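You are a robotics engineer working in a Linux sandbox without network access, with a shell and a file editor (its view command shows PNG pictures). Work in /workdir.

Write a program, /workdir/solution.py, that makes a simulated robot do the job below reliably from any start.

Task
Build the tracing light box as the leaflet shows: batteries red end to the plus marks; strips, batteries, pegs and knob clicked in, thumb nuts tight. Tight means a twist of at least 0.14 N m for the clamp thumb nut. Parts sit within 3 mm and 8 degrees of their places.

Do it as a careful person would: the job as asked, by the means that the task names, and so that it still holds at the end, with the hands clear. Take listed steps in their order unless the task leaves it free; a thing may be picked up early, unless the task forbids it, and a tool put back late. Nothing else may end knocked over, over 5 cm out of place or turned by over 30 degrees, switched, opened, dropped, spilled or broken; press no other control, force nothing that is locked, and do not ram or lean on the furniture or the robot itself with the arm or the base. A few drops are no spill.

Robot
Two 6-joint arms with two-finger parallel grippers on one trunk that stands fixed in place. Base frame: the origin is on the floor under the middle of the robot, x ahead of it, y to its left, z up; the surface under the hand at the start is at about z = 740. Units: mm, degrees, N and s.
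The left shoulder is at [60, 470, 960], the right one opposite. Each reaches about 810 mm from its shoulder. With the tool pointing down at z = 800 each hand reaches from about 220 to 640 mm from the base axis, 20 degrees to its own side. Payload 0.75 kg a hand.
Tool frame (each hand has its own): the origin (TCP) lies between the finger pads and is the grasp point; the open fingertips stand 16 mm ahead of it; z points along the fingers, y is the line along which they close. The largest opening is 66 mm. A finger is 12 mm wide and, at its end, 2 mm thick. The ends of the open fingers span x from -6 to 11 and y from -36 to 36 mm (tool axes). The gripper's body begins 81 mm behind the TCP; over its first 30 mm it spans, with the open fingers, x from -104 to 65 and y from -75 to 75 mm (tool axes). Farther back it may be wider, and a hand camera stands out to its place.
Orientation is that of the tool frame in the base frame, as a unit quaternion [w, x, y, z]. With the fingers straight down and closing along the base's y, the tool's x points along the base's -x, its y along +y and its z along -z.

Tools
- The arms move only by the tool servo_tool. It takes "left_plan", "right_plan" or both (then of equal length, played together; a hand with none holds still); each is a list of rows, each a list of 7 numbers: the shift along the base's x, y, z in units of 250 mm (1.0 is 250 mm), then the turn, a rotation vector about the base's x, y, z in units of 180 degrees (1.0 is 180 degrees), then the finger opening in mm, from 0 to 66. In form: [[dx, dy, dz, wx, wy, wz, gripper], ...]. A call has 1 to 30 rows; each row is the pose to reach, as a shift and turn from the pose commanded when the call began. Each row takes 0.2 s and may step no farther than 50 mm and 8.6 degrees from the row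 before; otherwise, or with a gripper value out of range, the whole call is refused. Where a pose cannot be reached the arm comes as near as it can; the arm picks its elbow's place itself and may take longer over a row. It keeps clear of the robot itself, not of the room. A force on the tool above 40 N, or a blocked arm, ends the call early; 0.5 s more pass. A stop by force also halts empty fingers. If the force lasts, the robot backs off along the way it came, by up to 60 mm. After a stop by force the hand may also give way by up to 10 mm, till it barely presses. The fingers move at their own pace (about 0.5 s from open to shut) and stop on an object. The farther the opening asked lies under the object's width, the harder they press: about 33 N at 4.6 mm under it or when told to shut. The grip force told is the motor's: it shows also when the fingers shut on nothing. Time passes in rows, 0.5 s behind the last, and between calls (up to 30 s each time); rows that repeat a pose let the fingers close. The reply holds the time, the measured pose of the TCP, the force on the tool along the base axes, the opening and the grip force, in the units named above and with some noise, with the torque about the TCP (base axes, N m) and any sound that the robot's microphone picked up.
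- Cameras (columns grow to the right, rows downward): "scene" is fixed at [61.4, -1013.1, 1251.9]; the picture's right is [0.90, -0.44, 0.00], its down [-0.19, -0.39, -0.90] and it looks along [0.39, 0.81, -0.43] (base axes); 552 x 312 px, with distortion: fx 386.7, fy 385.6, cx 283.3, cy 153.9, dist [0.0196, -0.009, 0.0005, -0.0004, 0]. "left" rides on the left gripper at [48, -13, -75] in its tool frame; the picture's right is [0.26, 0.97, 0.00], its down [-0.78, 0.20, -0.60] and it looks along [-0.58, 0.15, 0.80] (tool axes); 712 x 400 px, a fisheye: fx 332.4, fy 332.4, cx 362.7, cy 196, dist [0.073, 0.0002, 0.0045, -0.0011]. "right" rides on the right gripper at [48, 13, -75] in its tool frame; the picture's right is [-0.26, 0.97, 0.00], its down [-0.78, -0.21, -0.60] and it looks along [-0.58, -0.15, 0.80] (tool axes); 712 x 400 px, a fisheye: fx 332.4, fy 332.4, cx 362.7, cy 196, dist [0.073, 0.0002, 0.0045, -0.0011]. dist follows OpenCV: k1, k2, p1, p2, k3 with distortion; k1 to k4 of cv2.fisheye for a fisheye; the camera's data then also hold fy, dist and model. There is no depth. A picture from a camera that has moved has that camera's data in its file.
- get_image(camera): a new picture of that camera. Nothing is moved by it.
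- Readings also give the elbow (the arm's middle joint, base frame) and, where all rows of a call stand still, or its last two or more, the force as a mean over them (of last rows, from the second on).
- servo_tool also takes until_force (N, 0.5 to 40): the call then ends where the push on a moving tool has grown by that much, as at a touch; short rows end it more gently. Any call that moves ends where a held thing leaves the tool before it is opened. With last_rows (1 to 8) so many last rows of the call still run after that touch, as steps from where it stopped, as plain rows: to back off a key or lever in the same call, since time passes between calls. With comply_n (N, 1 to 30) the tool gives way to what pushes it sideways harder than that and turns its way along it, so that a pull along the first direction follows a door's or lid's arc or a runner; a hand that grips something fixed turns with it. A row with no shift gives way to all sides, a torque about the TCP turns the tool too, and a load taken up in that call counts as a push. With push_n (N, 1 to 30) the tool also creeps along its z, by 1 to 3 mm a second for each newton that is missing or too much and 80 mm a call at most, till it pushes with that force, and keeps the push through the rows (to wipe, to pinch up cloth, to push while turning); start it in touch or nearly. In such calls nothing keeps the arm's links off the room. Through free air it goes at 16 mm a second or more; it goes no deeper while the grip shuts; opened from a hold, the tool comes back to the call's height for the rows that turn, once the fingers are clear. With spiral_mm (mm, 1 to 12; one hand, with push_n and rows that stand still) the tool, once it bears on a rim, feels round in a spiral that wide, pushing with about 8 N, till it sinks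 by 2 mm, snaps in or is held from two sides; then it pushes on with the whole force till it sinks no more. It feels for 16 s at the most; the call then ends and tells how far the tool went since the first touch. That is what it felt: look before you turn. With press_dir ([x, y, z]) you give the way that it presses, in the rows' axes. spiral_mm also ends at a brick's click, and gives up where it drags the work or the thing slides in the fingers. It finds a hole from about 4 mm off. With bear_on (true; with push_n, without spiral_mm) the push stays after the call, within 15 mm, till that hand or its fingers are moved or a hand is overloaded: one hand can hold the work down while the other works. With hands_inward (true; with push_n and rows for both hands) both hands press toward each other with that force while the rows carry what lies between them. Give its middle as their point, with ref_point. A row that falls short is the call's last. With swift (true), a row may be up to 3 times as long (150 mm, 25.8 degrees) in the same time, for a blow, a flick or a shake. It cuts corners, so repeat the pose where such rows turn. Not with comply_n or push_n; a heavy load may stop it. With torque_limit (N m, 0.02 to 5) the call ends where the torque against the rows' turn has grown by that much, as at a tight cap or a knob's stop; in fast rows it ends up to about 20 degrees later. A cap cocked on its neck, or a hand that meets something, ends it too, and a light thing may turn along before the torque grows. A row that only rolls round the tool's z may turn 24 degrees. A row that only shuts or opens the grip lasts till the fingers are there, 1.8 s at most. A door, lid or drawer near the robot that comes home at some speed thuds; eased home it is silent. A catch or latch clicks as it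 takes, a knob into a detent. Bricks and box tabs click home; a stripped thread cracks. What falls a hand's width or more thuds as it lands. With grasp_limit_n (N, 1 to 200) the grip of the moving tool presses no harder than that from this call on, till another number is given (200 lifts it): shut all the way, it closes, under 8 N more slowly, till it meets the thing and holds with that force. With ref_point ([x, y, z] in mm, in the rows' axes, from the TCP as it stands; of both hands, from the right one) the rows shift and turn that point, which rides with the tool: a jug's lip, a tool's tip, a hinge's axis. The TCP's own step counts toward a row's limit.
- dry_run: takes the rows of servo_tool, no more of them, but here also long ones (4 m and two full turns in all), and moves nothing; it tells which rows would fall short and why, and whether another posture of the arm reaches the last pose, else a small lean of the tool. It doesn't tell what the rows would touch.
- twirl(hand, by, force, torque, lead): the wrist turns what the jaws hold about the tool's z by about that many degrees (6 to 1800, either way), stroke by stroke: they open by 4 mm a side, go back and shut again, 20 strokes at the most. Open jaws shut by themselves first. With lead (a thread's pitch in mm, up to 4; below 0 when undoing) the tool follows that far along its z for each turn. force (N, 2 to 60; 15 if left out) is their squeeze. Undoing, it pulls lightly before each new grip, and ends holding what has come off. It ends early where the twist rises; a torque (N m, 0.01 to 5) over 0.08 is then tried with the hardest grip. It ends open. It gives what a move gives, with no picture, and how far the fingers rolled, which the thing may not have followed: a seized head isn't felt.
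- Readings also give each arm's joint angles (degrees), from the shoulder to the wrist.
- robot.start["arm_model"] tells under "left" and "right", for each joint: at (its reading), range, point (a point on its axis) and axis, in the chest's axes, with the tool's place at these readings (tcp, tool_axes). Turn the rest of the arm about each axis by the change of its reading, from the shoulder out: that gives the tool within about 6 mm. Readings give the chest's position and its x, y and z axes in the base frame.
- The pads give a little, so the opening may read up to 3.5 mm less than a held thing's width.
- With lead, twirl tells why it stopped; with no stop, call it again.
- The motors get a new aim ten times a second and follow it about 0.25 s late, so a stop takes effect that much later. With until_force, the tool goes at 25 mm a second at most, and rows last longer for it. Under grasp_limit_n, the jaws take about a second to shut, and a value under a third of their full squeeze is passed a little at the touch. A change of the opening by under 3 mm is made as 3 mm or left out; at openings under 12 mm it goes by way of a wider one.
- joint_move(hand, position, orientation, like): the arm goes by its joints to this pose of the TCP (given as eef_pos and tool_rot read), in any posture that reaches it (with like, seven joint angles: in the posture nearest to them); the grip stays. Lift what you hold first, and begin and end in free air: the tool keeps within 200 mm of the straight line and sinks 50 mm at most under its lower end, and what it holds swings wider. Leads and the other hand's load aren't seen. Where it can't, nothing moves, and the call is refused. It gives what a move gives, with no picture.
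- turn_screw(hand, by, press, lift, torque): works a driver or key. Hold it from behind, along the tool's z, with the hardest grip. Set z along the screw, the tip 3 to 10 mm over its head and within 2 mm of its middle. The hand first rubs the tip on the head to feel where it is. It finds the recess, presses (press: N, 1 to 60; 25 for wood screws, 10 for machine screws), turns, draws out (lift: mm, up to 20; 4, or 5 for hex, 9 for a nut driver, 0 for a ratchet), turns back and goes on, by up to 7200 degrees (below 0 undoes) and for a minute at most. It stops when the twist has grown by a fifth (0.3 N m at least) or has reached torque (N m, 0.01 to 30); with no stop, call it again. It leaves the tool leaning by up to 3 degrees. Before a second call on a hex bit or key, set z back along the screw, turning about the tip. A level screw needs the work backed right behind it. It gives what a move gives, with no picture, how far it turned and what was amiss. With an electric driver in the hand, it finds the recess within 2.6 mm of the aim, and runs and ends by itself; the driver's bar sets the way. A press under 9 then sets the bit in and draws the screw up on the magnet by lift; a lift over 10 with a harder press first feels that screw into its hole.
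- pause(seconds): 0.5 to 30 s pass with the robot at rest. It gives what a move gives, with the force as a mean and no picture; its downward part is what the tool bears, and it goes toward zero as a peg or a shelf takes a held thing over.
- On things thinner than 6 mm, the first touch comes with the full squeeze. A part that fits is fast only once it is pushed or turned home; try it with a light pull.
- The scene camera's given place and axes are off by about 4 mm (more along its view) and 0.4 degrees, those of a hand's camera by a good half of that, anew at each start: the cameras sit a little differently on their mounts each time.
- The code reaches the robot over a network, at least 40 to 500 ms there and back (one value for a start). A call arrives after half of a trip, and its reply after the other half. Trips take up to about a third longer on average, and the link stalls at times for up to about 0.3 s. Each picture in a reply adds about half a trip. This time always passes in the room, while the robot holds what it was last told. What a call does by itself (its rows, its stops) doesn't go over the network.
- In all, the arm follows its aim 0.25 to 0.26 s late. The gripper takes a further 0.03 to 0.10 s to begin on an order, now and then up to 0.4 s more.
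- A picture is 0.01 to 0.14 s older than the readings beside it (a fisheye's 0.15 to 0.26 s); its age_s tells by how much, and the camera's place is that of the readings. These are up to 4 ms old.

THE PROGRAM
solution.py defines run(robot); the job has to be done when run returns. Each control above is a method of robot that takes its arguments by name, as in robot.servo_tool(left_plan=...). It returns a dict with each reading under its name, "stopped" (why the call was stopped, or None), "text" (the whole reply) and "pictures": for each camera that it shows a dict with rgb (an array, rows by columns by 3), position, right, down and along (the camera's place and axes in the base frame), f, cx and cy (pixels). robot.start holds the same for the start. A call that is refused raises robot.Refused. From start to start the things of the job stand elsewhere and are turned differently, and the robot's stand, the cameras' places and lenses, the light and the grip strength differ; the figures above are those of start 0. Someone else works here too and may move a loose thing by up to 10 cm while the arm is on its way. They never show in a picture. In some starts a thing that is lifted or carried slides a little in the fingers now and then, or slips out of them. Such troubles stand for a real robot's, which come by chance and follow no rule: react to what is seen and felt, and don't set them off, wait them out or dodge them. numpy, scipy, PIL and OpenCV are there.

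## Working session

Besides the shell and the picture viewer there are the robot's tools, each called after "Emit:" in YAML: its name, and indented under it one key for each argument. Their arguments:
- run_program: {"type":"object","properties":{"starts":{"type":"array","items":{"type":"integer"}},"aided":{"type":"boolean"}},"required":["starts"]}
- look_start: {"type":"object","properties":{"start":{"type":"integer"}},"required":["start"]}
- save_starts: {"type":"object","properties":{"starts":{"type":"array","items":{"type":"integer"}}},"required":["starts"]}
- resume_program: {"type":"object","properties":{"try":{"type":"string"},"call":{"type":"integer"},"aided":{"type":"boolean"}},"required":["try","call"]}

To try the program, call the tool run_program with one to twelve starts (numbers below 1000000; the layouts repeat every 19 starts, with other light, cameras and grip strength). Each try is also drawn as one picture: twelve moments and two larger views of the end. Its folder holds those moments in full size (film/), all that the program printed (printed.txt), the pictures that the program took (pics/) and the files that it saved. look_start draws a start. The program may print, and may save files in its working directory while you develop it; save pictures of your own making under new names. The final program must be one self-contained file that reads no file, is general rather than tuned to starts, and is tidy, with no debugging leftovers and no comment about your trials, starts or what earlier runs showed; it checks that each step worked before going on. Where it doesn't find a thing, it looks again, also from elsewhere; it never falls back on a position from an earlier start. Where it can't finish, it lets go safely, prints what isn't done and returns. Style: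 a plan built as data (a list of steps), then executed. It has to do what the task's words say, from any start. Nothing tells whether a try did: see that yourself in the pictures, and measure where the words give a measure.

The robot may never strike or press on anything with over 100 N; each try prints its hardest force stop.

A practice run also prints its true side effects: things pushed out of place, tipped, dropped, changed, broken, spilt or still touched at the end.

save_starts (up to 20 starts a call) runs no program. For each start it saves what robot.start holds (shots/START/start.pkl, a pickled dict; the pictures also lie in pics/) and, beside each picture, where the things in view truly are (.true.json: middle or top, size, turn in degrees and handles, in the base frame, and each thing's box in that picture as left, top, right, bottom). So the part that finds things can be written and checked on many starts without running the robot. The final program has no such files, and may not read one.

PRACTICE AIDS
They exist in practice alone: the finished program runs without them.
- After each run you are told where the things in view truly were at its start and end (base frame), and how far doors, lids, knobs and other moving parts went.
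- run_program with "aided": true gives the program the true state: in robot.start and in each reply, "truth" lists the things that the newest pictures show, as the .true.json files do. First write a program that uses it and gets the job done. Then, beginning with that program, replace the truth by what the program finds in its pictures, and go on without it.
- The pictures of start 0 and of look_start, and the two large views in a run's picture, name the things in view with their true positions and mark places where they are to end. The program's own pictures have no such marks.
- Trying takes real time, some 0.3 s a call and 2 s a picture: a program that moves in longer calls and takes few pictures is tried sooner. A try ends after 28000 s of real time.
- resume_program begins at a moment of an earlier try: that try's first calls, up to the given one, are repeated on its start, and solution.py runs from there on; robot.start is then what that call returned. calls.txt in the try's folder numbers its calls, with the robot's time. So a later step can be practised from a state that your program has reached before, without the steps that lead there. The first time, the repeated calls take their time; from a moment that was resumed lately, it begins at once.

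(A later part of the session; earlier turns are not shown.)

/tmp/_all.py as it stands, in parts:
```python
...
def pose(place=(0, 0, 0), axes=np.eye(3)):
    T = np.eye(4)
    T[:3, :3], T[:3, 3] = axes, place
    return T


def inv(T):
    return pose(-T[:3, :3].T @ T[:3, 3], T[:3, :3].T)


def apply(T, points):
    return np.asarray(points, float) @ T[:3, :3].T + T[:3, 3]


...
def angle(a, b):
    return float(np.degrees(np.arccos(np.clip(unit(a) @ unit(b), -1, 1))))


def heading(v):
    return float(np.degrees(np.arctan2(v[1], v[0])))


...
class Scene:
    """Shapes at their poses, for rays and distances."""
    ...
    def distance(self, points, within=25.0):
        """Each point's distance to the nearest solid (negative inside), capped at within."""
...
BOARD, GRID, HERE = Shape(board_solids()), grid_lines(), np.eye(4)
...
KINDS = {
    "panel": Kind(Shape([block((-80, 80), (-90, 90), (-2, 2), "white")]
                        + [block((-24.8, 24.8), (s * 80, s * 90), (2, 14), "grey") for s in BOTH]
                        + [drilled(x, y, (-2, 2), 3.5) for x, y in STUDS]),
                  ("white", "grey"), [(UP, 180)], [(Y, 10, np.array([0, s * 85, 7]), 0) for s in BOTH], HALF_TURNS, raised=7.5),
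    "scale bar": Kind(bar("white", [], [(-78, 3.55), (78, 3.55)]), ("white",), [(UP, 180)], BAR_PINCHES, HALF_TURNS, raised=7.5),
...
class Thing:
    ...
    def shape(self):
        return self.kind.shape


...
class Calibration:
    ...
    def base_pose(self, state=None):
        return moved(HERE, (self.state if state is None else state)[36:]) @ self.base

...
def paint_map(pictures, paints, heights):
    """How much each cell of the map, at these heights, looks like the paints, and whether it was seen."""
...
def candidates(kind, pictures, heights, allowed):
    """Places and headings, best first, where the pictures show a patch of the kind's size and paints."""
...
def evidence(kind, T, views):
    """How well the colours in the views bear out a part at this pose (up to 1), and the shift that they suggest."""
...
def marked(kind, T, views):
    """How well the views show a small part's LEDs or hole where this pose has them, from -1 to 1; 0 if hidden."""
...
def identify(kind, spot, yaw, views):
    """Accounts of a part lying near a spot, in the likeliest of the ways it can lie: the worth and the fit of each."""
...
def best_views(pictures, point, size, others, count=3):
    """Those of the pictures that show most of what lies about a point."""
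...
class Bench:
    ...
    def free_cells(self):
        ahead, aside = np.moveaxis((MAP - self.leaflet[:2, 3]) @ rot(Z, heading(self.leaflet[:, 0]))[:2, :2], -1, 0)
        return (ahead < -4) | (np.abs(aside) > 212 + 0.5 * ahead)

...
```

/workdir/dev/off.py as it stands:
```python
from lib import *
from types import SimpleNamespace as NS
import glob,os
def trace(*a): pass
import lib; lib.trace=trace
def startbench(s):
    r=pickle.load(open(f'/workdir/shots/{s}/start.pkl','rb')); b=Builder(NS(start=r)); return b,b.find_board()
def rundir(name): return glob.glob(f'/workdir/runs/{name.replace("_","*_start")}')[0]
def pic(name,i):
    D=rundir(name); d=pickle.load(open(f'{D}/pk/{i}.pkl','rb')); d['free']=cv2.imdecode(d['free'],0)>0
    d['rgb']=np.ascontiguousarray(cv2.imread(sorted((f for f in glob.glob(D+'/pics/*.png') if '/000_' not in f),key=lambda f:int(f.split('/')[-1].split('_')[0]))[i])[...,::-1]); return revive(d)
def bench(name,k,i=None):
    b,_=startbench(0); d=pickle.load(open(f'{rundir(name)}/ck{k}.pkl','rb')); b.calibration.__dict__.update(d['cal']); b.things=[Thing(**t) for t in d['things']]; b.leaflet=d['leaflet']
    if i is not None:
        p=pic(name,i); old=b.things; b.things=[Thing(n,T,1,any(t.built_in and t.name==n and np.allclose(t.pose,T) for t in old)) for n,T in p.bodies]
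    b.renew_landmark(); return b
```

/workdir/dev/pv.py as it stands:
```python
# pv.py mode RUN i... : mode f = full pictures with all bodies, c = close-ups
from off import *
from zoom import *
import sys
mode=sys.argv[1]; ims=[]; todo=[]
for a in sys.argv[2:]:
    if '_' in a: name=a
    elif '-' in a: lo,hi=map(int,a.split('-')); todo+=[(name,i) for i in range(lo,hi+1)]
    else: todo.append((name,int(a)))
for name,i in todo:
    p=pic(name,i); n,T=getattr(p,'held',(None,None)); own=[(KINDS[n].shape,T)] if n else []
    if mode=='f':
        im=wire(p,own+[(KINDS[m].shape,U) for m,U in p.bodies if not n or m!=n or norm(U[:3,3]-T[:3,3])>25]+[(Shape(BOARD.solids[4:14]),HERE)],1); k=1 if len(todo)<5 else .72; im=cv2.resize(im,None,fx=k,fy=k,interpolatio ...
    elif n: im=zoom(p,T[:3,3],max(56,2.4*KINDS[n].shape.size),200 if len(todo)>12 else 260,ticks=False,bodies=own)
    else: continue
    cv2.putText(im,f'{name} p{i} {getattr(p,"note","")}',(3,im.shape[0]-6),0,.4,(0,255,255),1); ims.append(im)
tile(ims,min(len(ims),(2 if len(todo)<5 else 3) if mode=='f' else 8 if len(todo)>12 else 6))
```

```bash
cd /workdir && ./lg 023_45 6 10 | head -150
```

```text
362#183 ===== 6 click in LED strip 1
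362#183 move strip [-196.9 -293.7 7. ] t1 w1.53 right c2.5 tilt1/0 w12 j25/25 tip[0. 0. -4.] LAY[-160. -153.] lean0
366#185 refit strip [-195.7 -294.4 7.6] t6 w1.50 p52 m0.67
370#187 miss [-0.1 1.2 -1.1]
376#191 held 0.62 [0. 0.2 -0.9 -0.3 0.5 0.4] p53 m0.60 o 10.8
385#197 refit strip [-160.1 -152.6 7.3] t4 w1.54 p54 m0.62
385#197 move strip [-160.1 -152.6 7.3] t4 w1.54 left c1.3 tilt11/10 w12 j25/25 tip[0.4 0. -2.5]
397#200 refit strip [-160.9 -152.2 7.9] t2 w1.56 p55 m0.61
402#203 miss [1.2 -0.3 0.4]
411#207 held 0.51 [1.1 -0.1 0.5 -0. -0.3 0.2] p56 m0.68 o 10.8
414#209 feel 0 [-0.5 -0.3 4.8] F-1 10.8
416#210 feel 0 [0.1 -0.2 1.5] F3 10.8
416#211 held 0.49 [-0. 0. -0. -0. -0.1 -0. ] p57 m0.64 o 10.8
420#212 push 9 [-0.5 0.4 1.5] F8 10.8
423#213 > heard: snap
423#213 push 14 [-0.3 0.3 0.3] F13 10.8
430#219 inspect [0.4 1.5 0.8] w1.38 f0.44 p58 m0.71
430#219 ===== 7 click in LED strip 2
430#219 move strip [-3.4 -290.6 6.7] t1 w1.42 right c2.8 tilt5/5 w12 j25/25 tip[0.3 0. -4. ] LAY[-160. -153.] lean0
440#222 refit strip [-1.3 -290.8 7.3] t4 w1.56 p59 m0.66
446#225 miss [1.1 1.3 0.2]
453#229 held 0.60 [0. 0.2 -1.1 0.6 0.6 0.2] p60 m0.58 o 10.8
462#235 refit strip [-159.4 -153.5 7.1] t4 w1.49 p61 m0.64
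462#235 move strip [-159.4 -153.5 7.1] t4 w1.49 left c1.4 tilt12/10 w12 j25/25 tip[0.4 0. -2.5]
474#238 refit strip [-162.1 -142.8 8.9] t2 w1.55 p62 m0.60
474#238 move strip [-162.1 -142.8 8.9] t2 w1.55 left c1.2 tilt8/10 w12 j25/25 tip[0.4 0. -2.5]
475#240 refit strip [-161.6 -142.5 9.1] t6 w1.54 p63 m0.63
480#242 miss [-0.9 -0.4 -0.8]
488#246 held 0.43 [-2. -0. 1.6 0. -3.2 0. ] p64 m0.65 o 10.8
498#249 feel 1 [0. -0.8 5.1] F-0 10.8
506#251 feel 2 [0.8 -1.2 3.7] F1 10.8
506#252 held 0.54 [-0.2 0.3 -1.2 -3.3 -5.2 0.4] SLID p65 m0.69 o 10.8
506#252 astray [1.6 9.9 6.5]
508#254 held 0.55 [-0.2 0.1 0.4 -0.3 -0.4 0.1] p66 m0.67 o 10.8
518#257 feel 1 [-0. 0.1 3.9] F-0 10.8
518#258 held 0.48 [0.5 -0. -1.6 -0. -4.6 -0.8] p67 m0.67 o 10.8
518#258 astray [0.8 9.4 4.6]
520#260 held 0.50 [-0.2 -0. 0.3 -0.1 -0.4 0.2] p68 m0.69 o 10.8
530#263 feel 1 [-0.7 0.2 5.2] F-1 10.8
537#265 feel 2 [0.7 -1.2 4.7] F1 10.8
545#267 feel 3 [1.1 -1.3 4.5] F1 10.8
545#268 held 0.48 [0.2 -0.1 -1.1 -0. -3.8 -0.1] p69 m0.69 o 10.8
545#268 astray [1.8 9.5 4.3]
547#270 held 0.53 [-0.1 0. 0.2 -0. -0.3 0.1] p70 m0.70 o 10.8
557#273 feel 1 [0.8 -1. 5.3] F-1 10.8
564#275 feel 2 [-0.1 -1.2 4.9] F2 10.8
572#277 feel 3 [-0. -1.2 4.8] F2 10.8
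572#278 held 0.51 [0.2 -0. -0.8 -0. -3.7 -0.2] p71 m0.68 o 10.8
572#278 astray [1.3 8.9 3.8]
574#280 held 0.55 [-0.1 0. 0.1 -0. -0.2 0.1] p72 m0.66 o 10.8
584#283 feel 1 [1. -1. 5.5] F0 10.8
592#285 feel 2 [0.8 -1.2 5.2] F4 10.8
599#287 feel 3 [1.4 -1.5 5.1] F3 10.8
599#288 held 0.52 [-0.1 0.1 -0.2 0.1 -4.4 -0.6] p73 m0.67 o 10.8
599#288 astray [2.1 9.3 4.6]
601#289 TROUBLE the strip does not go into its place
603#291 held 0.53 [-0. -0. 0. -0. 0.2 -0.3] p74 m0.69 o 10.8
619#300 refit strip [-143. 102.1 12.6] t4 w1.60 p75 m0.67
619#300 move strip [-143. 102.1 12.6] t4 w1.60 left c0.8 tilt4/0 w12 j25/25 tip[0. 0. -4.]
622#302 refit strip [-143.1 102. 12. ] t5 w1.63 p76 m0.70
626#304 miss [0.6 0.9 -0.6]
633#308 held 0.57 [-1.5 0. 3.8 -0.4 -3.1 -0.3] p77 m0.69 o 11.0
637#310 feel 0 [-0.5 0.7 5.4] F1 11.0
639#311 feel 0 [-0.1 0.3 2.4] F0 10.8
639#312 held 0.57 [-0.2 0.1 0.3 -0.5 -0.4 -0. ] p78 m0.70 o 10.8
642#313 push 9 [0. 0.4 1.7] F8 10.8
646#314 push 14 [-0.1 0. 1.4] F15 10.8
649#315 > heard: snap
649#315 push 19 [0.1 0.2 -1.1] F18 10.8
656#321 inspect [0.3 1.9 1. ] w1.49 f0.52 p79 m0.70
656#321 ===== 8 click in LED strip 3
656#321 move strip [56.2 -441.4 -2.3] t2 w1.40 right c2.4 tilt2/0 w12 j25/25 tip[0. 0. -4.] LAY[-160. -153.] lean0
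664#324 refit strip [55.8 -441.6 -2. ] t3 w1.43 p80 m0.73
668#326 miss [0.3 0.1 -0.8]
678#330 held 0.63 [0.3 0.2 0.1 -0.1 1.4 0.4] p81 m0.58 o 10.8
687#336 refit strip [-158.5 -151.9 7.1] t4 w1.53 p82 m0.59
687#336 move strip [-158.5 -151.9 7.1] t4 w1.53 left c1.7 tilt12/10 w12 j25/25 tip[0.4 0. -2.5]
699#339 refit strip [-158.3 -151.4 7.6] t9 w1.56 p83 m0.60
704#342 miss [0.2 0.9 0.1]
713#346 held 0.45 [0.2 -0.1 -0.8 -0.1 -0.4 -0. ] p84 m0.68 o 11.0
717#348 feel 0 [-0.1 0. 7. ] F0 11.0
718#349 feel 0 [-0.2 -0.2 3.5] F1 10.8
720#350 feel 0 [0.3 -0.8 2.1] F2 10.8
720#351 held 0.46 [0.1 0.1 -0.3 -0.1 0.1 -0. ] p85 m0.66 o 10.8
724#352 push 9 [-0.9 0.3 1.7] F9 10.8
727#353 push 14 [-0.9 0.5 1.7] F14 10.8
731#354 > heard: snap
731#354 push 19 [-0.4 0.6 0.6] F18 10.8
737#360 inspect [0.3 1.3 1.1] w1.39 f0.50 p86 m0.69
737#360 ===== 9 click in LED strip 4
737#360 move strip [172.5 -264.7 -2.6] t2 w1.24 right c9.0 tilt25/25 w12 j29/25 tip[-1.1 0. -2.3] LAY[-160. -153.] lean0
749#363 refit strip [172.2 -264. -2.7] t3 w1.50 p87 m0.54
749#363 move strip [172.2 -264. -2.7] t3 w1.50 right c10.4 tilt35/35 w12 j29/25 tip[0.3 0. 0.4] LAY[-160. -153.] lean0
751#365 refit strip [171.7 -264.3 -2.6] t7 w1.51 p88 m0.52
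755#367 miss [-0.5 -1.3 0.8]
763#371 held 0.43 [1.5 0. -0.7 0.4 1.4 1. ] p89 m0.69 o 10.8
772#377 refit strip [-160.4 -152.1 7.1] t1 w1.47 p90 m0.73
772#377 move strip [-160.4 -152.1 7.1] t1 w1.47 left c1.5 tilt11/10 w12 j25/25 tip[0.4 0. -2.5]
783#380 refit strip [-160.6 -151.8 7.4] t2 w1.54 p91 m0.65
789#383 miss [-0.7 1. -0.4]
796#387 held 0.46 [1.5 -0. -0.4 0. 0.2 0.1] p92 m0.70 o 11.0
800#389 feel 0 [0.6 0.8 6.9] F2 11.0
807#391 feel 1 [-0.2 0.2 2. ] F-1 10.8
807#392 held 0.59 [0.1 0.4 -0.2 -3.6 -1.3 0.7] SLID p93 m0.70 o 10.8
811#393 push 9 [-0. 0.4 1.6] F7 10.8
814#394 push 14 [-0.2 0.6 1.6] F11 10.8
818#395 > heard: snap
818#395 push 19 [0.2 0.6 0.4] F16 11.0
825#401 inspect [0.5 1.6 1.7] w1.39 f0.56 p94 m0.71
825#401 ===== 10 click in LED strip 5
825#401 move strip [132.6 -390. -3.3] t90 w1.12 right c34.2 tilt0/0 w13 j26/26 tip[0. 2.5 0. ] LAY[-160. -153.] lean0
835#404 refit strip [133.5 -389.9 -4.2] t86 w1.40 p95 m0.60
840#407 miss [0.4 0.5 -0.1]
848#411 held 0.75 [0.2 -0.6 3.2 1.6 -3.4 0. ] SLID p96 m0.73 o 11.9
857#417 refit strip [-160.1 -153.1 5.2] t88 w1.52 p97 m0.71
857#417 move strip [-160.1 -153.1 5.2] t88 w1.52 right c10.8 tilt2/52 w13 j26/26 tip[-25. -1. 0.] LAY[-160. -153.] lean38
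860#419 refit strip [-159.7 -152.8 4.9] t88 w1.49 p98 m0.66
864#421 miss [-0.1 -0.8 0.2]
878#426 held 0.29 [-0.6 -0.6 -0.6 0.2 -1.5 0. ] p99 m0.65 o 11.9
889#433 refit strip [-164.5 -149.3 6.1] t89 w1.33 AMB p100 m0.67
901#436 refit strip [-164.9 -148.6 5.5] t89 w1.33 p101 m0.66
901#436 move strip [-164.9 -148.6 5.5] t89 w1.33 left c35.4 tilt5/5 w13 j26/26 tip[-24.8 -2.5 0. ] LAY[-128. -121.] lean0
916#440 refit strip [-164.8 -148.8 5.3] t89 w1.48 p102 m0.72
920#442 miss [0.4 0.2 -0.8]
928#446 held 0.58 [0.5 -0.3 -0.6 0. 1.1 0.4] p103 m0.62 o 11.9
937#452 refit strip [-127.6 -123.7 5.3] t92 w1.37 p104 m0.65
937#452 move strip [-127.6 -123.7 5.3] t92 w1.37 left c33.9 tilt3/5 w13 j26/26 tip[24.8 2.5 0. ] LAY[-128. -121.] lean0
939#454 refit strip [-127.9 -123.2 5.3] t93 w1.39 p105 m0.67
945#457 miss [0.1 2. -1.3]
950#461 held 0.48 [-0.2 0.2 -1.1 -0. 0.3 -0.4] p106 m0.63 o 11.9
959#467 refit strip [-128.6 -120.5 5.8] t91 w1.39 p107 m0.66
959#467 move strip [-128.6 -120.5 5.8] t91 w1.39 right c33.7 tilt1/0 w13 j26/26 tip[0. 2.5 0. ] LAY[-160. -153.] lean0
971#470 refit strip [-128.7 -120.3 5.4] t91 w1.46 p108 m0.62
975#472 miss [0.4 -0.1 -0.1]
982#476 held 0.64 [-0.7 -0.2 3. -0.1 -2.2 -0.2] p109 m0.73 o 11.9
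991#482 refit strip [-161. -153.4 5.3] t91 w1.47 p110 m0.71
991#482 move strip [-161. -153.4 5.3] t91 w1.47 right c33.8 tilt4/5 w13 j26/26 tip[0.2 2.5 0. ] LAY[-160. -153.] lean0
994#484 refit strip [-160.8 -153. 4.7] t88 w1.44 p111 m0.66
998#486 miss [0.9 1.3 0.6]
1002#490 held 0.68 [-0.6 -0.1 -0.5 -0. 0.3 -0.4] p112 m0.72 o 11.9
1011#496 refit strip [-161.7 -155.2 5.3] t90 w1.42 p113 m0.66
1011#496 move strip [-161.7 -155.2 5.3] t90 w1.42 right c33.7 tilt1/0 w13 j26/26 tip[-25. 2.5 0. ] LAY[-160. -153.] lean0
1014#498 refit strip [-161.9 -155.9 5. ] t90 w1.46 p114 m0.66
1018#500 miss [0.8 0.8 -0.5]
1023#504 held 0.64 [-0.4 -0.2 -0.2 -0.1 -0.2 -0.2] p115 m0.73 o 11.9
1032#510 refit strip [-159.8 -153. 5.5] t91 w1.42 p116 m0.67
1032#510 move strip [-159.8 -153. 5.5] t91 w1.42 right c33.8 tilt5/5 w13 j26/26 tip[-0.2 -2.5 0. ] LAY[-160. -153.] lean0
1034#512 refit strip [-159.5 -152.5 5.2] t90 w1.44 p117 m0.65
1038#514 miss [-0. 0.3 0.5]
1043#518 held 0.63 [-0.4 -0.1 0. -0. 0.2 -0.3] p118 m0.72 o 11.9
```

```bash
cd /workdir && ./lg 023_25 18 18 | head -70; ./lg 023_20 18 20 | head -120
```

```text
2621#1125 ===== 18 click in the round peg
2621#1125 move round peg [-220. -81.2 5.9] t94 w1.26 left c8.0 tilt6/10 w12 j25/25 tip[0. -2.5 0.4] LAY[-200. 119.] lean0
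2632#1128 refit round peg [-213.8 -85.3 5.5] t91 w1.18 p253 m0.68
2632#1128 move round peg [-213.8 -85.3 5.5] t91 w1.18 left c7.7 tilt4/5 w12 j25/25 tip[0. -2.5 0.2] LAY[-152. 215.] lean0
2636#1130 refit round peg [-213.8 -85.3 5.1] t92 w1.30 p254 m0.70
2641#1132 miss [-0.6 -1.2 0.9]
2650#1136 held 0.48 [-0.7 0.2 1.5 0. 3.8 0. ] p255 m0.73 o 10.4
2661#1142 refit round peg [-150.9 214.7 5.5] t92 w1.28 p256 m0.73
2661#1142 move round peg [-150.9 214.7 5.5] t92 w1.28 left c8.0 tilt47/45 w12 j25/25 tip[0. -0.7 -0.7]
2666#1144 refit round peg [-151.2 214.6 5.6] t92 w0.80 p257 m0.74
2671#1146 refit round peg [-151.2 214.7 5.9] t93 w1.04 p258 m0.77
2680#1149 miss [0.4 -0.2 -0.1]
2692#1154 held 0.53 [-0.3 0. -0.6 0. 0.9 -0. ] p259 m0.45 o 9.9
2702#1157 feel 1 [2.5 -0.5 8.3] F-0 9.9
2710#1159 feel 2 [2.1 -0.8 8.2] F1 9.9
2718#1161 feel 3 [2.4 -0.4 8.2] F1 9.9
2722#1162 push 7 [0.1 1.4 6.1] F5 10.4
2722#1163 held 0.48 [-1.3 0.2 1.9 -0. 7.3 -0. ] SLID p260 m0.44 o 10.4
2722#1163 astray [1.4 6.6 7.6]
2724#1165 held 0.67 [0.7 -0.2 -0.4 0.4 5.6 -1.4] SLID p261 m0.44 o 10.4
2736#1168 feel 1 [0.5 -0.1 5.8] F3 10.4
2744#1170 feel 2 [0.5 -1.2 5.1] F0 10.4
2752#1172 feel 3 [0.5 -1.4 5. ] F2 10.4
2756#1173 push 7 [-0. -0.6 4.5] F6 10.4
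2756#1174 held 0.50 [-0.4 0.1 -0.4 -0. 1.1 0.1] p262 m0.59 o 10.4
2756#1174 astray [0.5 6. 1.1]
2758#1176 held 0.51 [0.1 0.1 -0.1 -0. 0.5 0.1] p263 m0.53 o 10.4
2769#1179 feel 1 [0.1 -0.6 6. ] F2 10.4
2777#1181 feel 2 [0.2 -0.9 5.9] F2 10.4
2785#1183 feel 3 [0.2 -0.9 5.8] F1 10.4
2789#1184 push 7 [0.2 -0.6 5.1] F5 10.4
2789#1185 held 0.53 [0.2 -0.1 -0.2 0. 0.2 -0.1] p264 m0.65 o 10.4
2789#1185 astray [0.5 5.8 0.3]
2792#1187 held 0.41 [0.4 -0.1 -0.2 0. 1.7 -0.1] p265 m0.57 o 10.4
2802#1190 feel 1 [0.5 -0.7 6.3] F1 10.4
2810#1192 feel 2 [0.5 -0.9 6.1] F2 10.4
2818#1194 feel 3 [0.5 -0.9 6. ] F1 10.4
2822#1195 push 7 [-0. -0.6 5.2] F7 10.4
2822#1196 held 0.44 [0.9 -0.1 -1.6 0. 4.4 0. ] SLID p266 m0.64 o 10.4
2822#1196 astray [2.5 5.7 4.6]
2824#1198 held 0.40 [-0.4 -0.1 0.2 0. -0.7 -0. ] p267 m0.56 o 10.4
2835#1201 feel 1 [0.7 -1.8 7. ] F-1 10.4
2843#1203 feel 2 [0.7 -1.1 7.3] F1 10.4
2851#1205 feel 3 [1.4 -0.4 7. ] F-1 10.4
2854#1206 push 7 [0.2 0.6 7. ] F6 10.4
2854#1207 held 0.37 [0.4 0.2 0.4 -0. -0.1 0.2] p268 m0.67 o 10.4
2854#1207 astray [0.6 7. 0.1]
2857#1208 TROUBLE the round peg does not go into its place
2859#1210 held 0.32 [-0.6 -0.1 0.1 0. 0.6 -0.1] p269 m0.46 o 10.4
2859#1210 TROUBLE there is no room for the fingers
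2861#1212 held 0.37 [0. -0. -0.1 0. 0.6 -0.1] p270 m0.41 o 10.4
2861#1212 TROUBLE there is no room for the fingers
2864#1214 held 0.40 [0.1 0. 0.1 -0. 0.2 0. ] p271 m0.34 o 10.4
2864#1214 TROUBLE there is no room for the fingers
2866#1216 held 0.46 [-0.5 0. -0. -0. -2. 0. ] p272 m0.41 o 10.4
2866#1216 TROUBLE there is no room for the fingers
2869#1218 NOREG p273 0.00
2869#1218 held 0.49 [0.3 0. 0.1 0. 0.2 -0.1] p273 m0.00 o 10.4
2869#1218 TROUBLE there is no room for the fingers
2871#1220 NOREG p274 0.00
2871#1220 held 0.48 [-0. 0. -0. 0. 1.1 -0. ] p274 m0.00 o 10.4
2871#1220 TROUBLE there is no room for the fingers
2190#952 ===== 18 click in the round peg
2190#952 move round peg [-207.3 -229.7 6. ] t90 w1.03 right c8.0 tilt45/45 w12 j25/25 tip[0. -0.7 -0.7]
2199#955 refit round peg [-205.7 -231.8 6.2] t90 w1.11 p219 m0.65
2210#961 miss [-0.2 -0.2 -2.2]
2222#966 held 0.66 [-0.2 -0.1 0.8 0.1 2.6 -0.3] p220 m0.49 o 10.1
2232#969 feel 1 [0.6 2.4 5.9] F0 10.1
2240#971 feel 2 [0.6 3.1 5.5] F-2 10.1
2248#973 feel 3 [0.4 2.9 6.1] F1 10.1
2251#974 push 7 [-0. 1.5 5.1] F6 10.1
2251#975 held 0.47 [0.3 -0.1 0.8 0. 6.3 -0. ] p221 m0.49 o 10.1
2251#975 astray [1.9 5.6 6.8]
2253#977 held 0.54 [0. 0. -0.5 0. -1.4 -0.1] p222 m0.51 o 10.1
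2264#980 feel 1 [0.1 2.1 6.2] F1 10.1
2272#982 feel 2 [0.7 3.1 5.8] F0 10.1
2279#984 feel 3 [0.5 2.1 5.5] F0 10.1
2283#985 push 7 [-0.2 0.1 4.3] F5 10.1
2283#986 held 0.57 [0.1 0. -0.4 0.1 -1.4 -0.2] p223 m0.57 o 10.1
2287#987 push 9 [0.6 1.3 3.7] F6 10.1
2290#988 > heard: snap
2290#988 push 14 [-0.2 0.2 0.2] F10 10.1
2298#994 inspect [0.2 0.9 3.6] w1.25 f0.59 p224 m0.49
2298#994 ===== 19 click in flat peg 1
2298#994 move flat peg [-152. 60.2 3.9] t90 w1.06 left c11.2 tilt5/5 w18.0 j31/31 tip[-1. 0. 0.1] LAY[-200. 215.] lean0
2310#997 refit flat peg [-151.4 60.5 3.5] t90 w1.30 p225 m0.68
2317#1000 miss [-1.6 1.2 0.2]
2323#1004 held 0.59 [-2.3 0.3 3. 0.1 -4.8 -0.3] SLID p226 m0.64 o 16.9
2333#1010 refit flat peg [-201.5 216.7 3.2] t90 w1.32 p227 m0.68
2333#1010 move flat peg [-201.5 216.7 3.2] t90 w1.32 left c10.2 tilt45/45 w18.0 j31/31 tip[1.4 0. 1.4]
2338#1012 refit flat peg [-202.1 216.6 3.2] t89 w0.90 p228 m0.77
2342#1014 refit flat peg [-201.7 216.6 3.9] t89 w1.09 p229 m0.74
2351#1017 miss [0.1 -0.7 -0.6]
2361#1021 held 0.51 [-0.7 0.1 0.9 -0. -3. 0. ] p230 m0.72 o 16.9
2365#1023 feel 0 [1. -0.5 5.6] F1 16.9
2372#1025 feel 1 [1.9 0.3 4.9] F0 16.9
2376#1026 push 7 [1.1 0.8 3.7] F5 16.9
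2376#1027 held 0.52 [-0.7 0.2 0.4 -0. -2.7 0.1] p231 m0.72 o 16.9
2380#1028 push 9 [1.8 0.7 2.7] F6 16.9
2383#1029 > heard: snap
2383#1029 push 14 [0.7 1.1 -1. ] F10 16.9
2391#1035 inspect [0.1 -0. 4.4] w1.37 f0.74 p232 m0.75
2391#1035 ===== 20 click in flat peg 2
2391#1035 move flat peg [-218.4 73.1 3.6] t91 w1.02 right c10.5 tilt2/0 w18.0 j31/31 tip[1. 0. 0.] LAY[-128. -185.] lean0
2405#1038 refit flat peg [-218.1 73.4 3.5] t91 w1.30 p233 m0.52
2411#1041 miss [0.3 1.4 1.4]
2418#1045 held 0.63 [-0.1 -0.4 -0.1 -0. -1.7 0.4] p234 m0.54 o 16.9
2428#1051 refit flat peg [-128.9 -186.1 3.4] t91 w1.32 p235 m0.57
2428#1051 move flat peg [-128.9 -186.1 3.4] t91 w1.32 right c9.8 tilt41/50 w18.0 j31/31 tip[-1.5 0. 1.3]
2433#1053 refit flat peg [-128.4 -186.7 3.2] t90 w1.29 p236 m0.44
2438#1055 miss [-0.3 -0.9 -0.1]
2454#1060 held 0.56 [0.3 -0. -1.2 -0.1 1. -0. ] p237 m0.53 o 16.9
2464#1063 feel 1 [0.7 2.9 6. ] F2 16.9
2472#1065 feel 2 [0.1 0.8 4.7] F2 16.9
2475#1066 push 7 [-0.2 0.6 3. ] F4 16.9
2475#1067 held 0.64 [0.3 -0.2 -1.3 0. -3. 0.1] p238 m0.54 o 16.9
2479#1068 push 9 [-0.2 0.3 3.8] F9 16.9
2482#1069 push 14 [-0.2 0.5 2.8] F15 16.9
2486#1070 > heard: snap
2486#1070 push 19 [-0.6 0.5 0. ] F19 16.9
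2494#1076 inspect [0.3 2.5 4. ] w1.29 f0.66 p239 m0.56
```

```bash
cd /workdir && ls runs/023*22 | head -50; ./lg 023_22 0 1 | grep -v slide | head -40; ./lg 023_22 6 10 | grep -E "=====|move|stock|TROUBLE" | head -70; ls shots/3 shots/3/pics
```

```text
calls.txt
ck0.pkl
ck1.pkl
ck10.pkl
ck2.pkl
ck3.pkl
ck4.pkl
ck5.pkl
ck6.pkl
ck7.pkl
ck8.pkl
ck9.pkl
film
film.png
log.txt
pics
pk
printed.txt
solution.py
0#0 ===== 0 find the box and the parts
49#24 stock missing [] weak []
49#24 ===== 1 draw the board within easy reach
106#45 board [468.2 91.5 747.2] -0.6576669819769483
163#69 NOREG p23 0.00
207#90 NOREG p33 0.00
213#94 stock missing [{'strip': 1}] weak []
411#183 ===== 6 click in LED strip 1
411#183 move strip [25. -259.3 6.7] t4 w1.42 right c2.6 tilt4/0 w12 j25/25 tip[0. 0. -2.5] LAY[-160. -153.] lean0
445#198 move strip [-159.2 -152.4 7.3] t4 w1.62 left c1.5 tilt12/10 w12 j25/25 tip[0.4 0. -2.5]
458#201 move strip [-161.8 -141.7 8.7] t1 w1.56 left c1.3 tilt9/10 w12 j25/25 tip[0.4 0. -2.5]
460#203 move strip [-159.7 -151.1 9. ] t6 w1.57 left c1.4 tilt10/10 w12 j25/25 tip[0.4 0. -2.5]
463#205 move strip [-162. -141.3 9.7] t3 w1.53 left c1.3 tilt8/10 w12 j25/25 tip[0.4 0. -2.5]
466#207 move strip [-159.7 -151. 9.2] t6 w1.56 left c1.4 tilt10/10 w12 j25/25 tip[0.4 0. -2.5]
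468#209 move strip [-162.1 -141.2 10.1] t3 w1.55 left c1.3 tilt7/10 w12 j25/25 tip[0.4 0. -2.5]
471#211 move strip [-159.4 -151.2 9. ] t8 w1.58 left c1.4 tilt11/10 w12 j25/25 tip[0.4 0. -2.5]
520#233 ===== 7 click in LED strip 2
520#233 move strip [36.9 -477.1 -2.5] t1 w1.20 right c2.3 tilt1/0 w12 j25/25 tip[0. 0. -4.] LAY[-160. -153.] lean0
556#249 move strip [-159.6 -151.7 7.3] t5 w1.55 left c1.5 tilt12/10 w12 j25/25 tip[0.4 0. -2.5]
607#270 ===== 8 click in LED strip 3
607#270 move strip [76.3 -383. 6.7] t17 w1.39 right c4.6 tilt18/5 w12 j25/25 tip[0.1 0. -1. ] LAY[-160. -153.] lean0
618#273 move strip [74.3 -384. 7.8] t2 w1.50 right c2.8 tilt2/0 w12 j25/25 tip[0. 0. -4.] LAY[-160. -153.] lean0
645#287 move strip [-159. -153. 7.4] t5 w1.55 left c1.8 tilt12/10 w12 j25/25 tip[0.4 0. -2.5]
658#290 move strip [-161.6 -142.3 8.6] t2 w1.55 left c1.6 tilt9/10 w12 j25/25 tip[0.4 0. -2.5]
661#292 move strip [-159.6 -151.8 8.8] t6 w1.56 left c1.7 tilt14/15 w12 j25/25 tip[0.6 0. -2.4]
663#294 move strip [-161.9 -141.8 9.5] t3 w1.54 left c1.6 tilt8/10 w12 j25/25 tip[0.4 0. -2.5]
666#296 move strip [-159.6 -151.6 9.3] t6 w1.58 left c1.7 tilt14/15 w12 j25/25 tip[0.6 0. -2.4]
669#298 move strip [-162. -141.6 9.8] t3 w1.53 left c1.6 tilt8/10 w12 j25/25 tip[0.4 0. -2.5]
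672#300 move strip [-160.1 -151.6 9.5] t3 w1.56 left c1.7 tilt13/15 w12 j25/25 tip[0.6 0. -2.4]
674#302 TROUBLE the strip cannot be taken
686#305 move strip [-159.6 -152.6 9.3] t4 w1.57 left c1.8 tilt11/15 w12 j25/25 tip[0.6 0. -2.4]
699#308 move strip [-162. -141.5 10.5] t3 w1.52 left c1.6 tilt12/15 w12 j25/25 tip[0.6 0. -2.4]
701#310 move strip [-160.1 -151. 9.9] t4 w1.55 left c1.7 tilt13/15 w12 j25/25 tip[0.6 0. -2.4]
704#312 move strip [-162.1 -141.4 10.4] t3 w1.53 left c1.6 tilt12/15 w12 j25/25 tip[0.6 0. -2.4]
706#314 move strip [-159.5 -151.4 9.4] t8 w1.59 left c1.7 tilt15/15 w12 j25/25 tip[0.6 0. -2.4]
778#344 ===== 9 click in LED strip 4
778#344 move strip [-47.2 -381.8 5.9] t1 w1.38 right c2.6 tilt1/0 w12 j25/25 tip[0. 0. -2.5] LAY[-160. -153.] lean0
811#359 move strip [-158.9 -152.4 7.2] t5 w1.51 left c1.6 tilt12/10 w12 j25/25 tip[0.4 0. -2.5]
865#381 ===== 10 click in LED strip 5
920#408 stock missing [] weak ['strip [-219.1 515.4 -2.5] t178 w0.80']
920#408 move strip [-219.1 515.4 -2.5] t178 w0.80 left c48.0 tilt20/20 w12 j25/25 tip[0.9 0. 2.3] LAY[-160. -153.] lean0
971#420 TROUBLE the strip is not where it was
1033#448 stock missing [] weak ['strip [-222.5 527.9 -2.9] t91 w0.70']
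1033#448 move strip [-222.5 527.9 -2.9] t91 w0.70 left c37.3 tilt14/15 w13 j30/26 tip[0.6 -2.4 0. ] LAY[-160. -153.] lean0
1076#459 TROUBLE the strip is not where it was
1137#487 stock missing [] weak ['strip [-219. 515.9 -2.5] t179 w0.67']
1137#487 move strip [-219. 515.9 -2.5] t179 w0.67 left c47.7 tilt20/20 w12 j25/25 tip[0.9 0. 2.3] LAY[-160. -153.] lean0
1190#499 TROUBLE the strip is not where it was
1250#527 stock missing [] weak ['strip [-218.6 516.9 -2.4] t177 w0.71']
1250#527 move strip [-218.6 516.9 -2.4] t177 w0.71 left c49.4 tilt15/15 w12 j29/25 tip[-0.6 0. 2.4] LAY[-160. -153.] lean0
1294#538 TROUBLE the strip is not where it was
1355#566 stock missing [] weak ['strip [-222.1 528.1 -2.2] t178 w0.76']
1355#566 move strip [-222.1 528.1 -2.2] t178 w0.76 left c49.8 tilt20/20 w12 j29/25 tip[-0.9 0. 2.3] LAY[-160. -153.] lean0
1401#577 TROUBLE the strip is not where it was
1463#605 stock missing [] weak ['strip [-218.3 517.6 -2.7] t4 w0.69']
1463#605 move strip [-218.3 517.6 -2.7] t4 w0.69 left c6.9 tilt20/20 w12 j29/25 tip[0.9 0. -2.3] LAY[-24. 127.] lean0
1508#616 TROUBLE the strip is not where it was
1569#644 stock missing [] weak ['strip [-179.4 -5.1 23.6] t103 w0.63']
1569#644 move strip [-179.4 -5.1 23.6] t103 w0.63 None
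1569#644 TROUBLE the strip cannot be taken
shots/3:
pics
start.pkl

shots/3/pics:
000_left.json
000_left.png
000_left.true.json
000_right.json
000_right.png
000_right.true.json
000_scene.json
000_scene.png
000_scene.true.json
```

```bash
cd /workdir && cat > /tmp/t2.py <<'E'
from off import *
np.set_printoptions(precision=1,suppress=True,linewidth=200)
for k in (1,2):
    b=bench('023_22',k)
    print(k,inv(b.calibration.base_pose())[:3,3],b.leaflet[:3,3],heading(b.leaflet[:,0]))
    for t in b.things:
        if t.name in('strip','nut','knob'): print(t.name,t.pose[:3,3],heading(t.pose[:,0]),'t%.0f'%angle(t.pose[:3,2],Z),t.worth)
E
./py /tmp/t2.py; ./py dev/pv.py f 023_22 6-9 14-19
```

```text
1 [506.8  87.7 747. ] [200. -20.  -9.] -10.0
strip [ -48.2 -382.4    6.6] 63.21137250119559 t8 1.4240297941803082
strip [  25.  -259.3    6.7] 158.84757978508796 t4 1.4196201077232593
strip [  74.5 -383.8    6.1] 111.46528842596734 t12 1.4034786425692924
strip [-143.6 -415.6    4.4] 17.750071771558318 t13 1.2909454201211272
strip [  -7.  -473.7   -2.4] 164.70793685717834 t1 1.197275016874804
nut [-127.9  -84.9    5.9] 0.029905285756968904 t0 1.461799800265157
nut [-125.9   61.9    5.9] 0.007307685296210416 t0 1.4150857632520562
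nut [-213.9   98.4    6.3] -0.13647001149484428 t1 1.3607330247054223
nut [117.3  55.7   1. ] -171.4589248778429 t91 1.185005249070282
knob [ 117.5 -196.4   -0.2] -118.02524696052498 t91 1.0326247098798513
2 [468.3  91.9 746.6] [238.8 -21.1  -9. ] -9.35292206197984
strip [  25.  -259.3    6.7] 158.84757978508796 t4 1.4196201077232593
strip [  36.9 -477.1   -2.5] 165.35590094363658 t1 1.197275016874804
nut [-127.9  -84.9    5.9] 0.029905285756968904 t0 1.461799800265157
nut [-125.9   61.9    5.9] 0.007307685296210416 t0 1.4150857632520562
nut [-213.9   98.4    6.3] -0.13647001149484428 t1 1.3607330247054223
nut [155.2  53.7   1. ] -169.70410569838938 t91 1.185005249070282
strip [  76.3 -383.     6.7] 111.80885861136782 t17 1.3862974818616989
strip [ -47.2 -381.8    5.9] 63.41092810369727 t1 1.384393149355032
knob [-118.9  186.7   10.8] -89.82952629254447 t90 1.446552260880506
```

View /workdir/v/a.png

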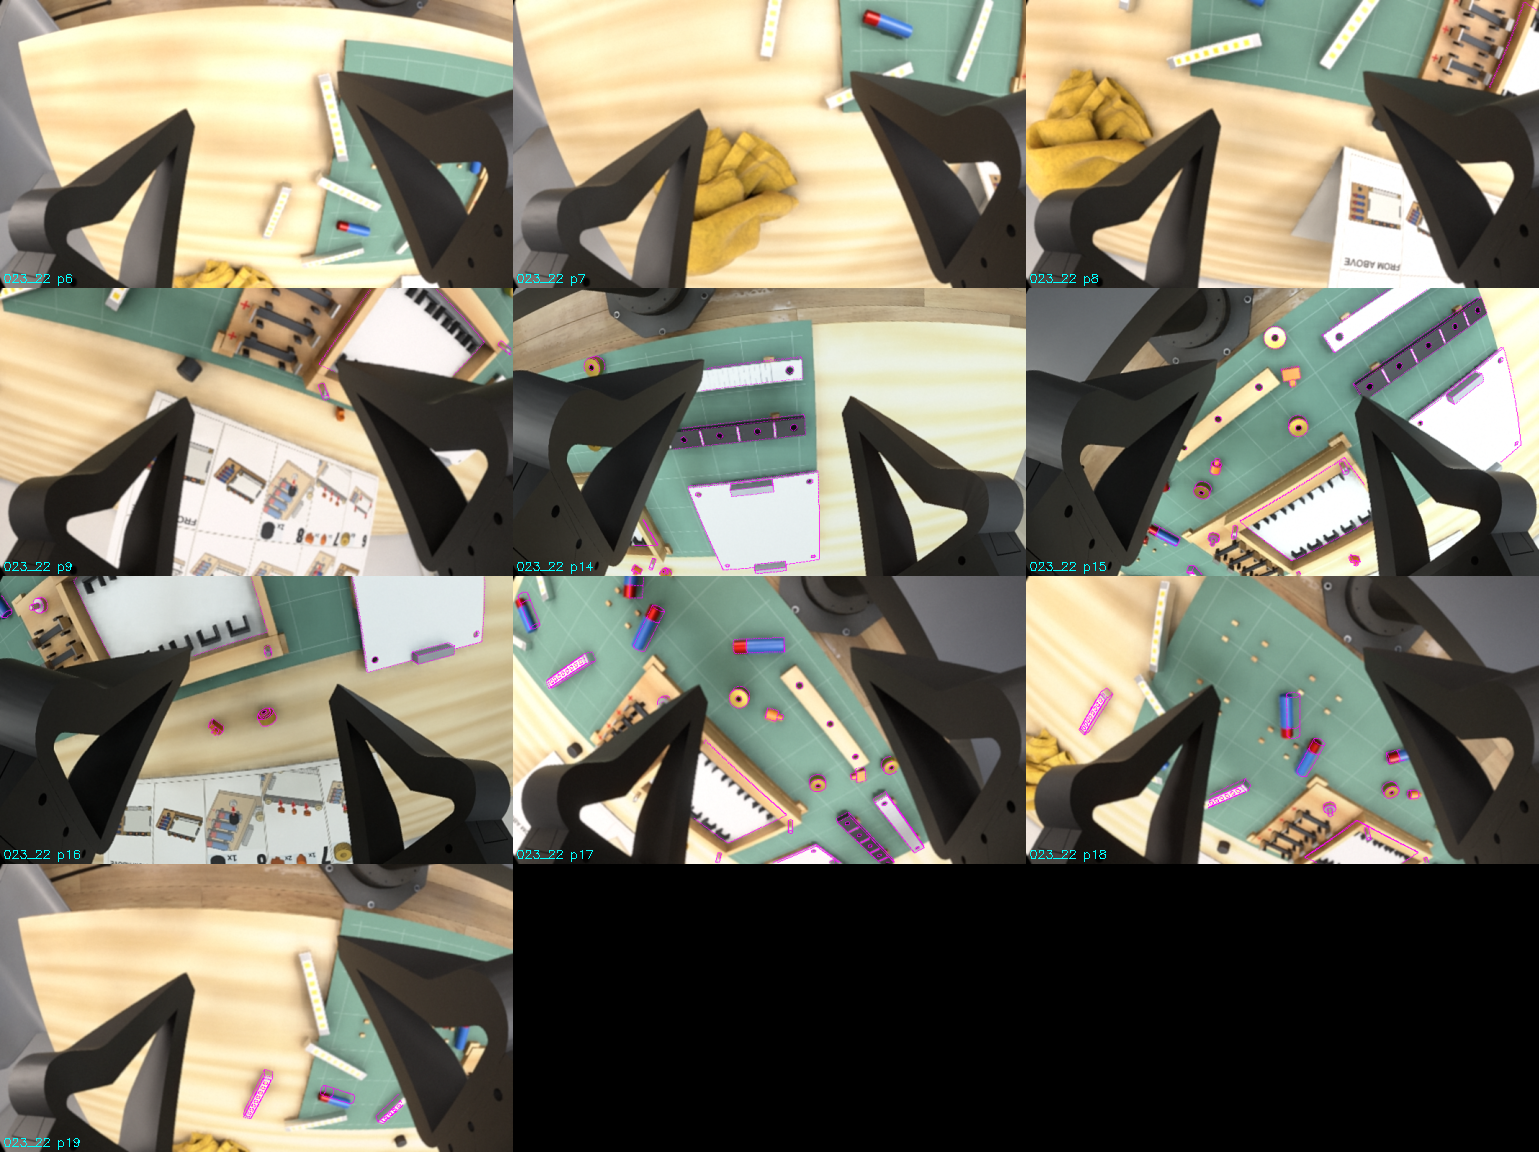

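```bash
cd /workdir && cat > /tmp/t2.py <<'E'
from off import *
np.set_printoptions(precision=1,suppress=True,linewidth=200)
b=bench('023_22',2)
ps=[pic('023_22',i) for i in range(13,23)]
k=KINDS['strip']
bodies=[(BOARD,HERE)]+b.bodies()
for spot,yaw in candidates(k,ps,b.heights,b.free_cells())[:14]:
    if Scene(bodies).distance(spot[None]+(0,0,5))[0]<1.5: print(spot,yaw,'taken'); continue
    views=best_views(ps,spot+(0,0,5),k.shape.size,bodies)
    acc=identify(k,spot,yaw,views)
    print(spot,yaw,[ps.index(v[0]) for v in views])
    for w,f in acc: print('     %.2f'%w,f.pose[:3,3],'h%.0f t%.0f m%.2f e%.2f mk%.2f'%(heading(f.pose[:,0]),angle(f.pose[:3,2],Z),f.match,evidence(k,f.pose,views)[0],marked(k,f.pose,views)),(Scene(bodies).distance(apply(f.pose,k.shape.skin))<-1.2).mean())
E
./py /tmp/t2.py
```

```text
[  28. -260.    0.] 156 taken
[  76. -384.    0.] 114 taken
[ -44. -380.    0.] 66 taken
[-178.  188.    0.] 90 [2, 1, 4]
     0.86 [-174.3  191.5    8.4] h90 t2 m0.44 e0.85 mk-0.96 0.24111675126903553
[-178.  264.    0.] 90 [1, 2, 4]
     0.00 [-178.   264.     6.3] h90 t0 m0.00 e0.00 mk0.00 0.7563451776649747
[-174.  504.   -9.] 90 [1]
     0.63 [-171.8  504.5   -3.1] h-89 t90 m0.02 e0.62 mk0.00 0.0
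     0.60 [-172.2  504.4   -3.1] h90 t90 m0.01 e0.59 mk0.00 0.0
     0.55 [-172.   504.    -2.5] h91 t180 m0.01 e0.57 mk0.00 0.0
     0.19 [-170.1  504.3   -2.7] h92 t0 m0.02 e0.36 mk-0.70 0.0
[-174.  518.   -9.] 90 [1]
     0.65 [-171.8  517.8   -3.1] h-88 t90 m0.02 e0.64 mk0.00 0.0
     0.58 [-171.7  518.3   -3.1] h91 t90 m0.02 e0.57 mk0.00 0.0
     0.53 [-172.   518.1   -2.5] h91 t180 m0.02 e0.55 mk0.00 0.0
     0.26 [-170.6  517.8   -2.7] h92 t0 m0.02 e0.42 mk-0.68 0.0
[-178.  246.    0.] 90 [1, 2, 4]
     0.00 [-178.   246.     6.3] h90 t0 m0.00 e0.00 mk0.00 0.7563451776649747
[-178.  206.    0.] 90 [1, 2, 4]
     0.00 [-178.   206.     6.3] h90 t0 m0.00 e0.00 mk0.00 0.751269035532995
[-134.  464.   -9.] 84 [1]
     0.60 [-134.5  464.8   -2.5] h83 t180 m0.01 e0.62 mk0.00 0.0
     0.67 [-134.4  465.1   -3.1] h84 t90 m0.01 e0.66 mk0.00 0.0
     0.60 [-135.   466.    -3.1] h-97 t90 m0.01 e0.59 mk0.00 0.0
     0.43 [-134.5  464.8   -2.7] h83 t0 m0.01 e0.62 mk-0.80 0.0
[-132.  488.   -9.] 90 [1]
     0.63 [-131.5  488.3   -3.1] h-89 t90 m0.01 e0.63 mk0.00 0.0
     0.61 [-131.6  487.8   -3.1] h91 t90 m0.01 e0.60 mk0.00 0.0
     0.39 [-132.4  487.7   -2.7] h92 t0 m0.01 e0.56 mk-0.73 0.0
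     0.55 [-132.4  487.7   -2.5] h91 t180 m0.01 e0.57 mk0.00 0.0
[-132.  518.   -9.] 90 [1]
     0.57 [-132.2  518.4   -3.1] h-89 t90 m0.01 e0.57 mk0.00 0.0
     0.56 [-132.3  518.8   -3.1] h91 t90 m0.01 e0.56 mk0.00 0.0
     0.52 [-132.5  518.6   -2.5] h90 t180 m0.01 e0.55 mk0.00 0.0
     0.37 [-133.2  517.7   -2.7] h91 t0 m0.01 e0.53 mk-0.65 0.0
[-48. 404.  -9.] 84 [2, 0, 1]
     0.66 [-49.3 404.7  -3.2] h83 t90 m0.01 e0.66 mk0.00 0.0
     0.53 [-49.3 404.9  -2.7] h83 t0 m0.01 e0.64 mk-0.44 0.0
     0.45 [-50.9 404.8  -3.2] h-92 t90 m0.01 e0.51 mk-0.29 0.0
     0.61 [-49.2 403.7  -2.5] h82 t180 m0.01 e0.64 mk0.00 0.0
[-186.    24.     8.8] 90 [4, 2]
     0.46 [-183.3   24.1   13.1] h-92 t91 m0.35 e0.82 mk0.00 0.16243654822335024
     0.40 [-182.1   32.7   10.4] h90 t83 m0.32 e0.78 mk0.00 0.08883248730964467
     0.14 [-190.1   30.1   15.8] h90 t9 m0.28 e0.78 mk-0.93 0.017766497461928935
     0.37 [-189.4   26.8   11.7] h89 t168 m0.30 e0.81 mk0.00 0.24619289340101522
```

```bash
cd /workdir && cat > /tmp/t2.py <<'E'
from off import *
np.set_printoptions(precision=1,suppress=True,linewidth=200)
b=bench('023_22',2)
ps=[pic('023_22',i) for i in range(13,23)]
k=KINDS['strip']
ims=[paint_map(ps,p,b.heights+9)[0] for p in (('white','led'),('led',),('white',))]
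cv2.imwrite('/workdir/v/a.png',cv2.resize(np.vstack([im[::-1,::-1] for im in ims])*255,None,fx=1.6,fy=1.6))
for i,(s,y) in enumerate(candidates(k,ps,b.heights,b.free_cells())):
    if s[1]<-300: print(i,s,y)
E
./py /tmp/t2.py
```

```text
1 [  76. -384.    0.] 114
2 [ -44. -380.    0.] 66
15 [  38. -478.   -9.] 168
20 [-128. -426.   -9.] 24
24 [-188. -474.   -9.] 90
27 [ -94. -414.   -9.] 18
63 [  62. -314.    0.] 90
74 [ -46. -438.   -9.] 108
82 [ -36. -484.   -9.] 90
86 [ 256. -384.   -9.] 90
91 [ -64. -334.    0.] 162
92 [ -28. -442.   -9.] 138[ WARN:0@1.868] global loadsave.cpp:1063 imwrite_ Unsupported depth image for selected encoder is fallbacked to CV_8U.
```

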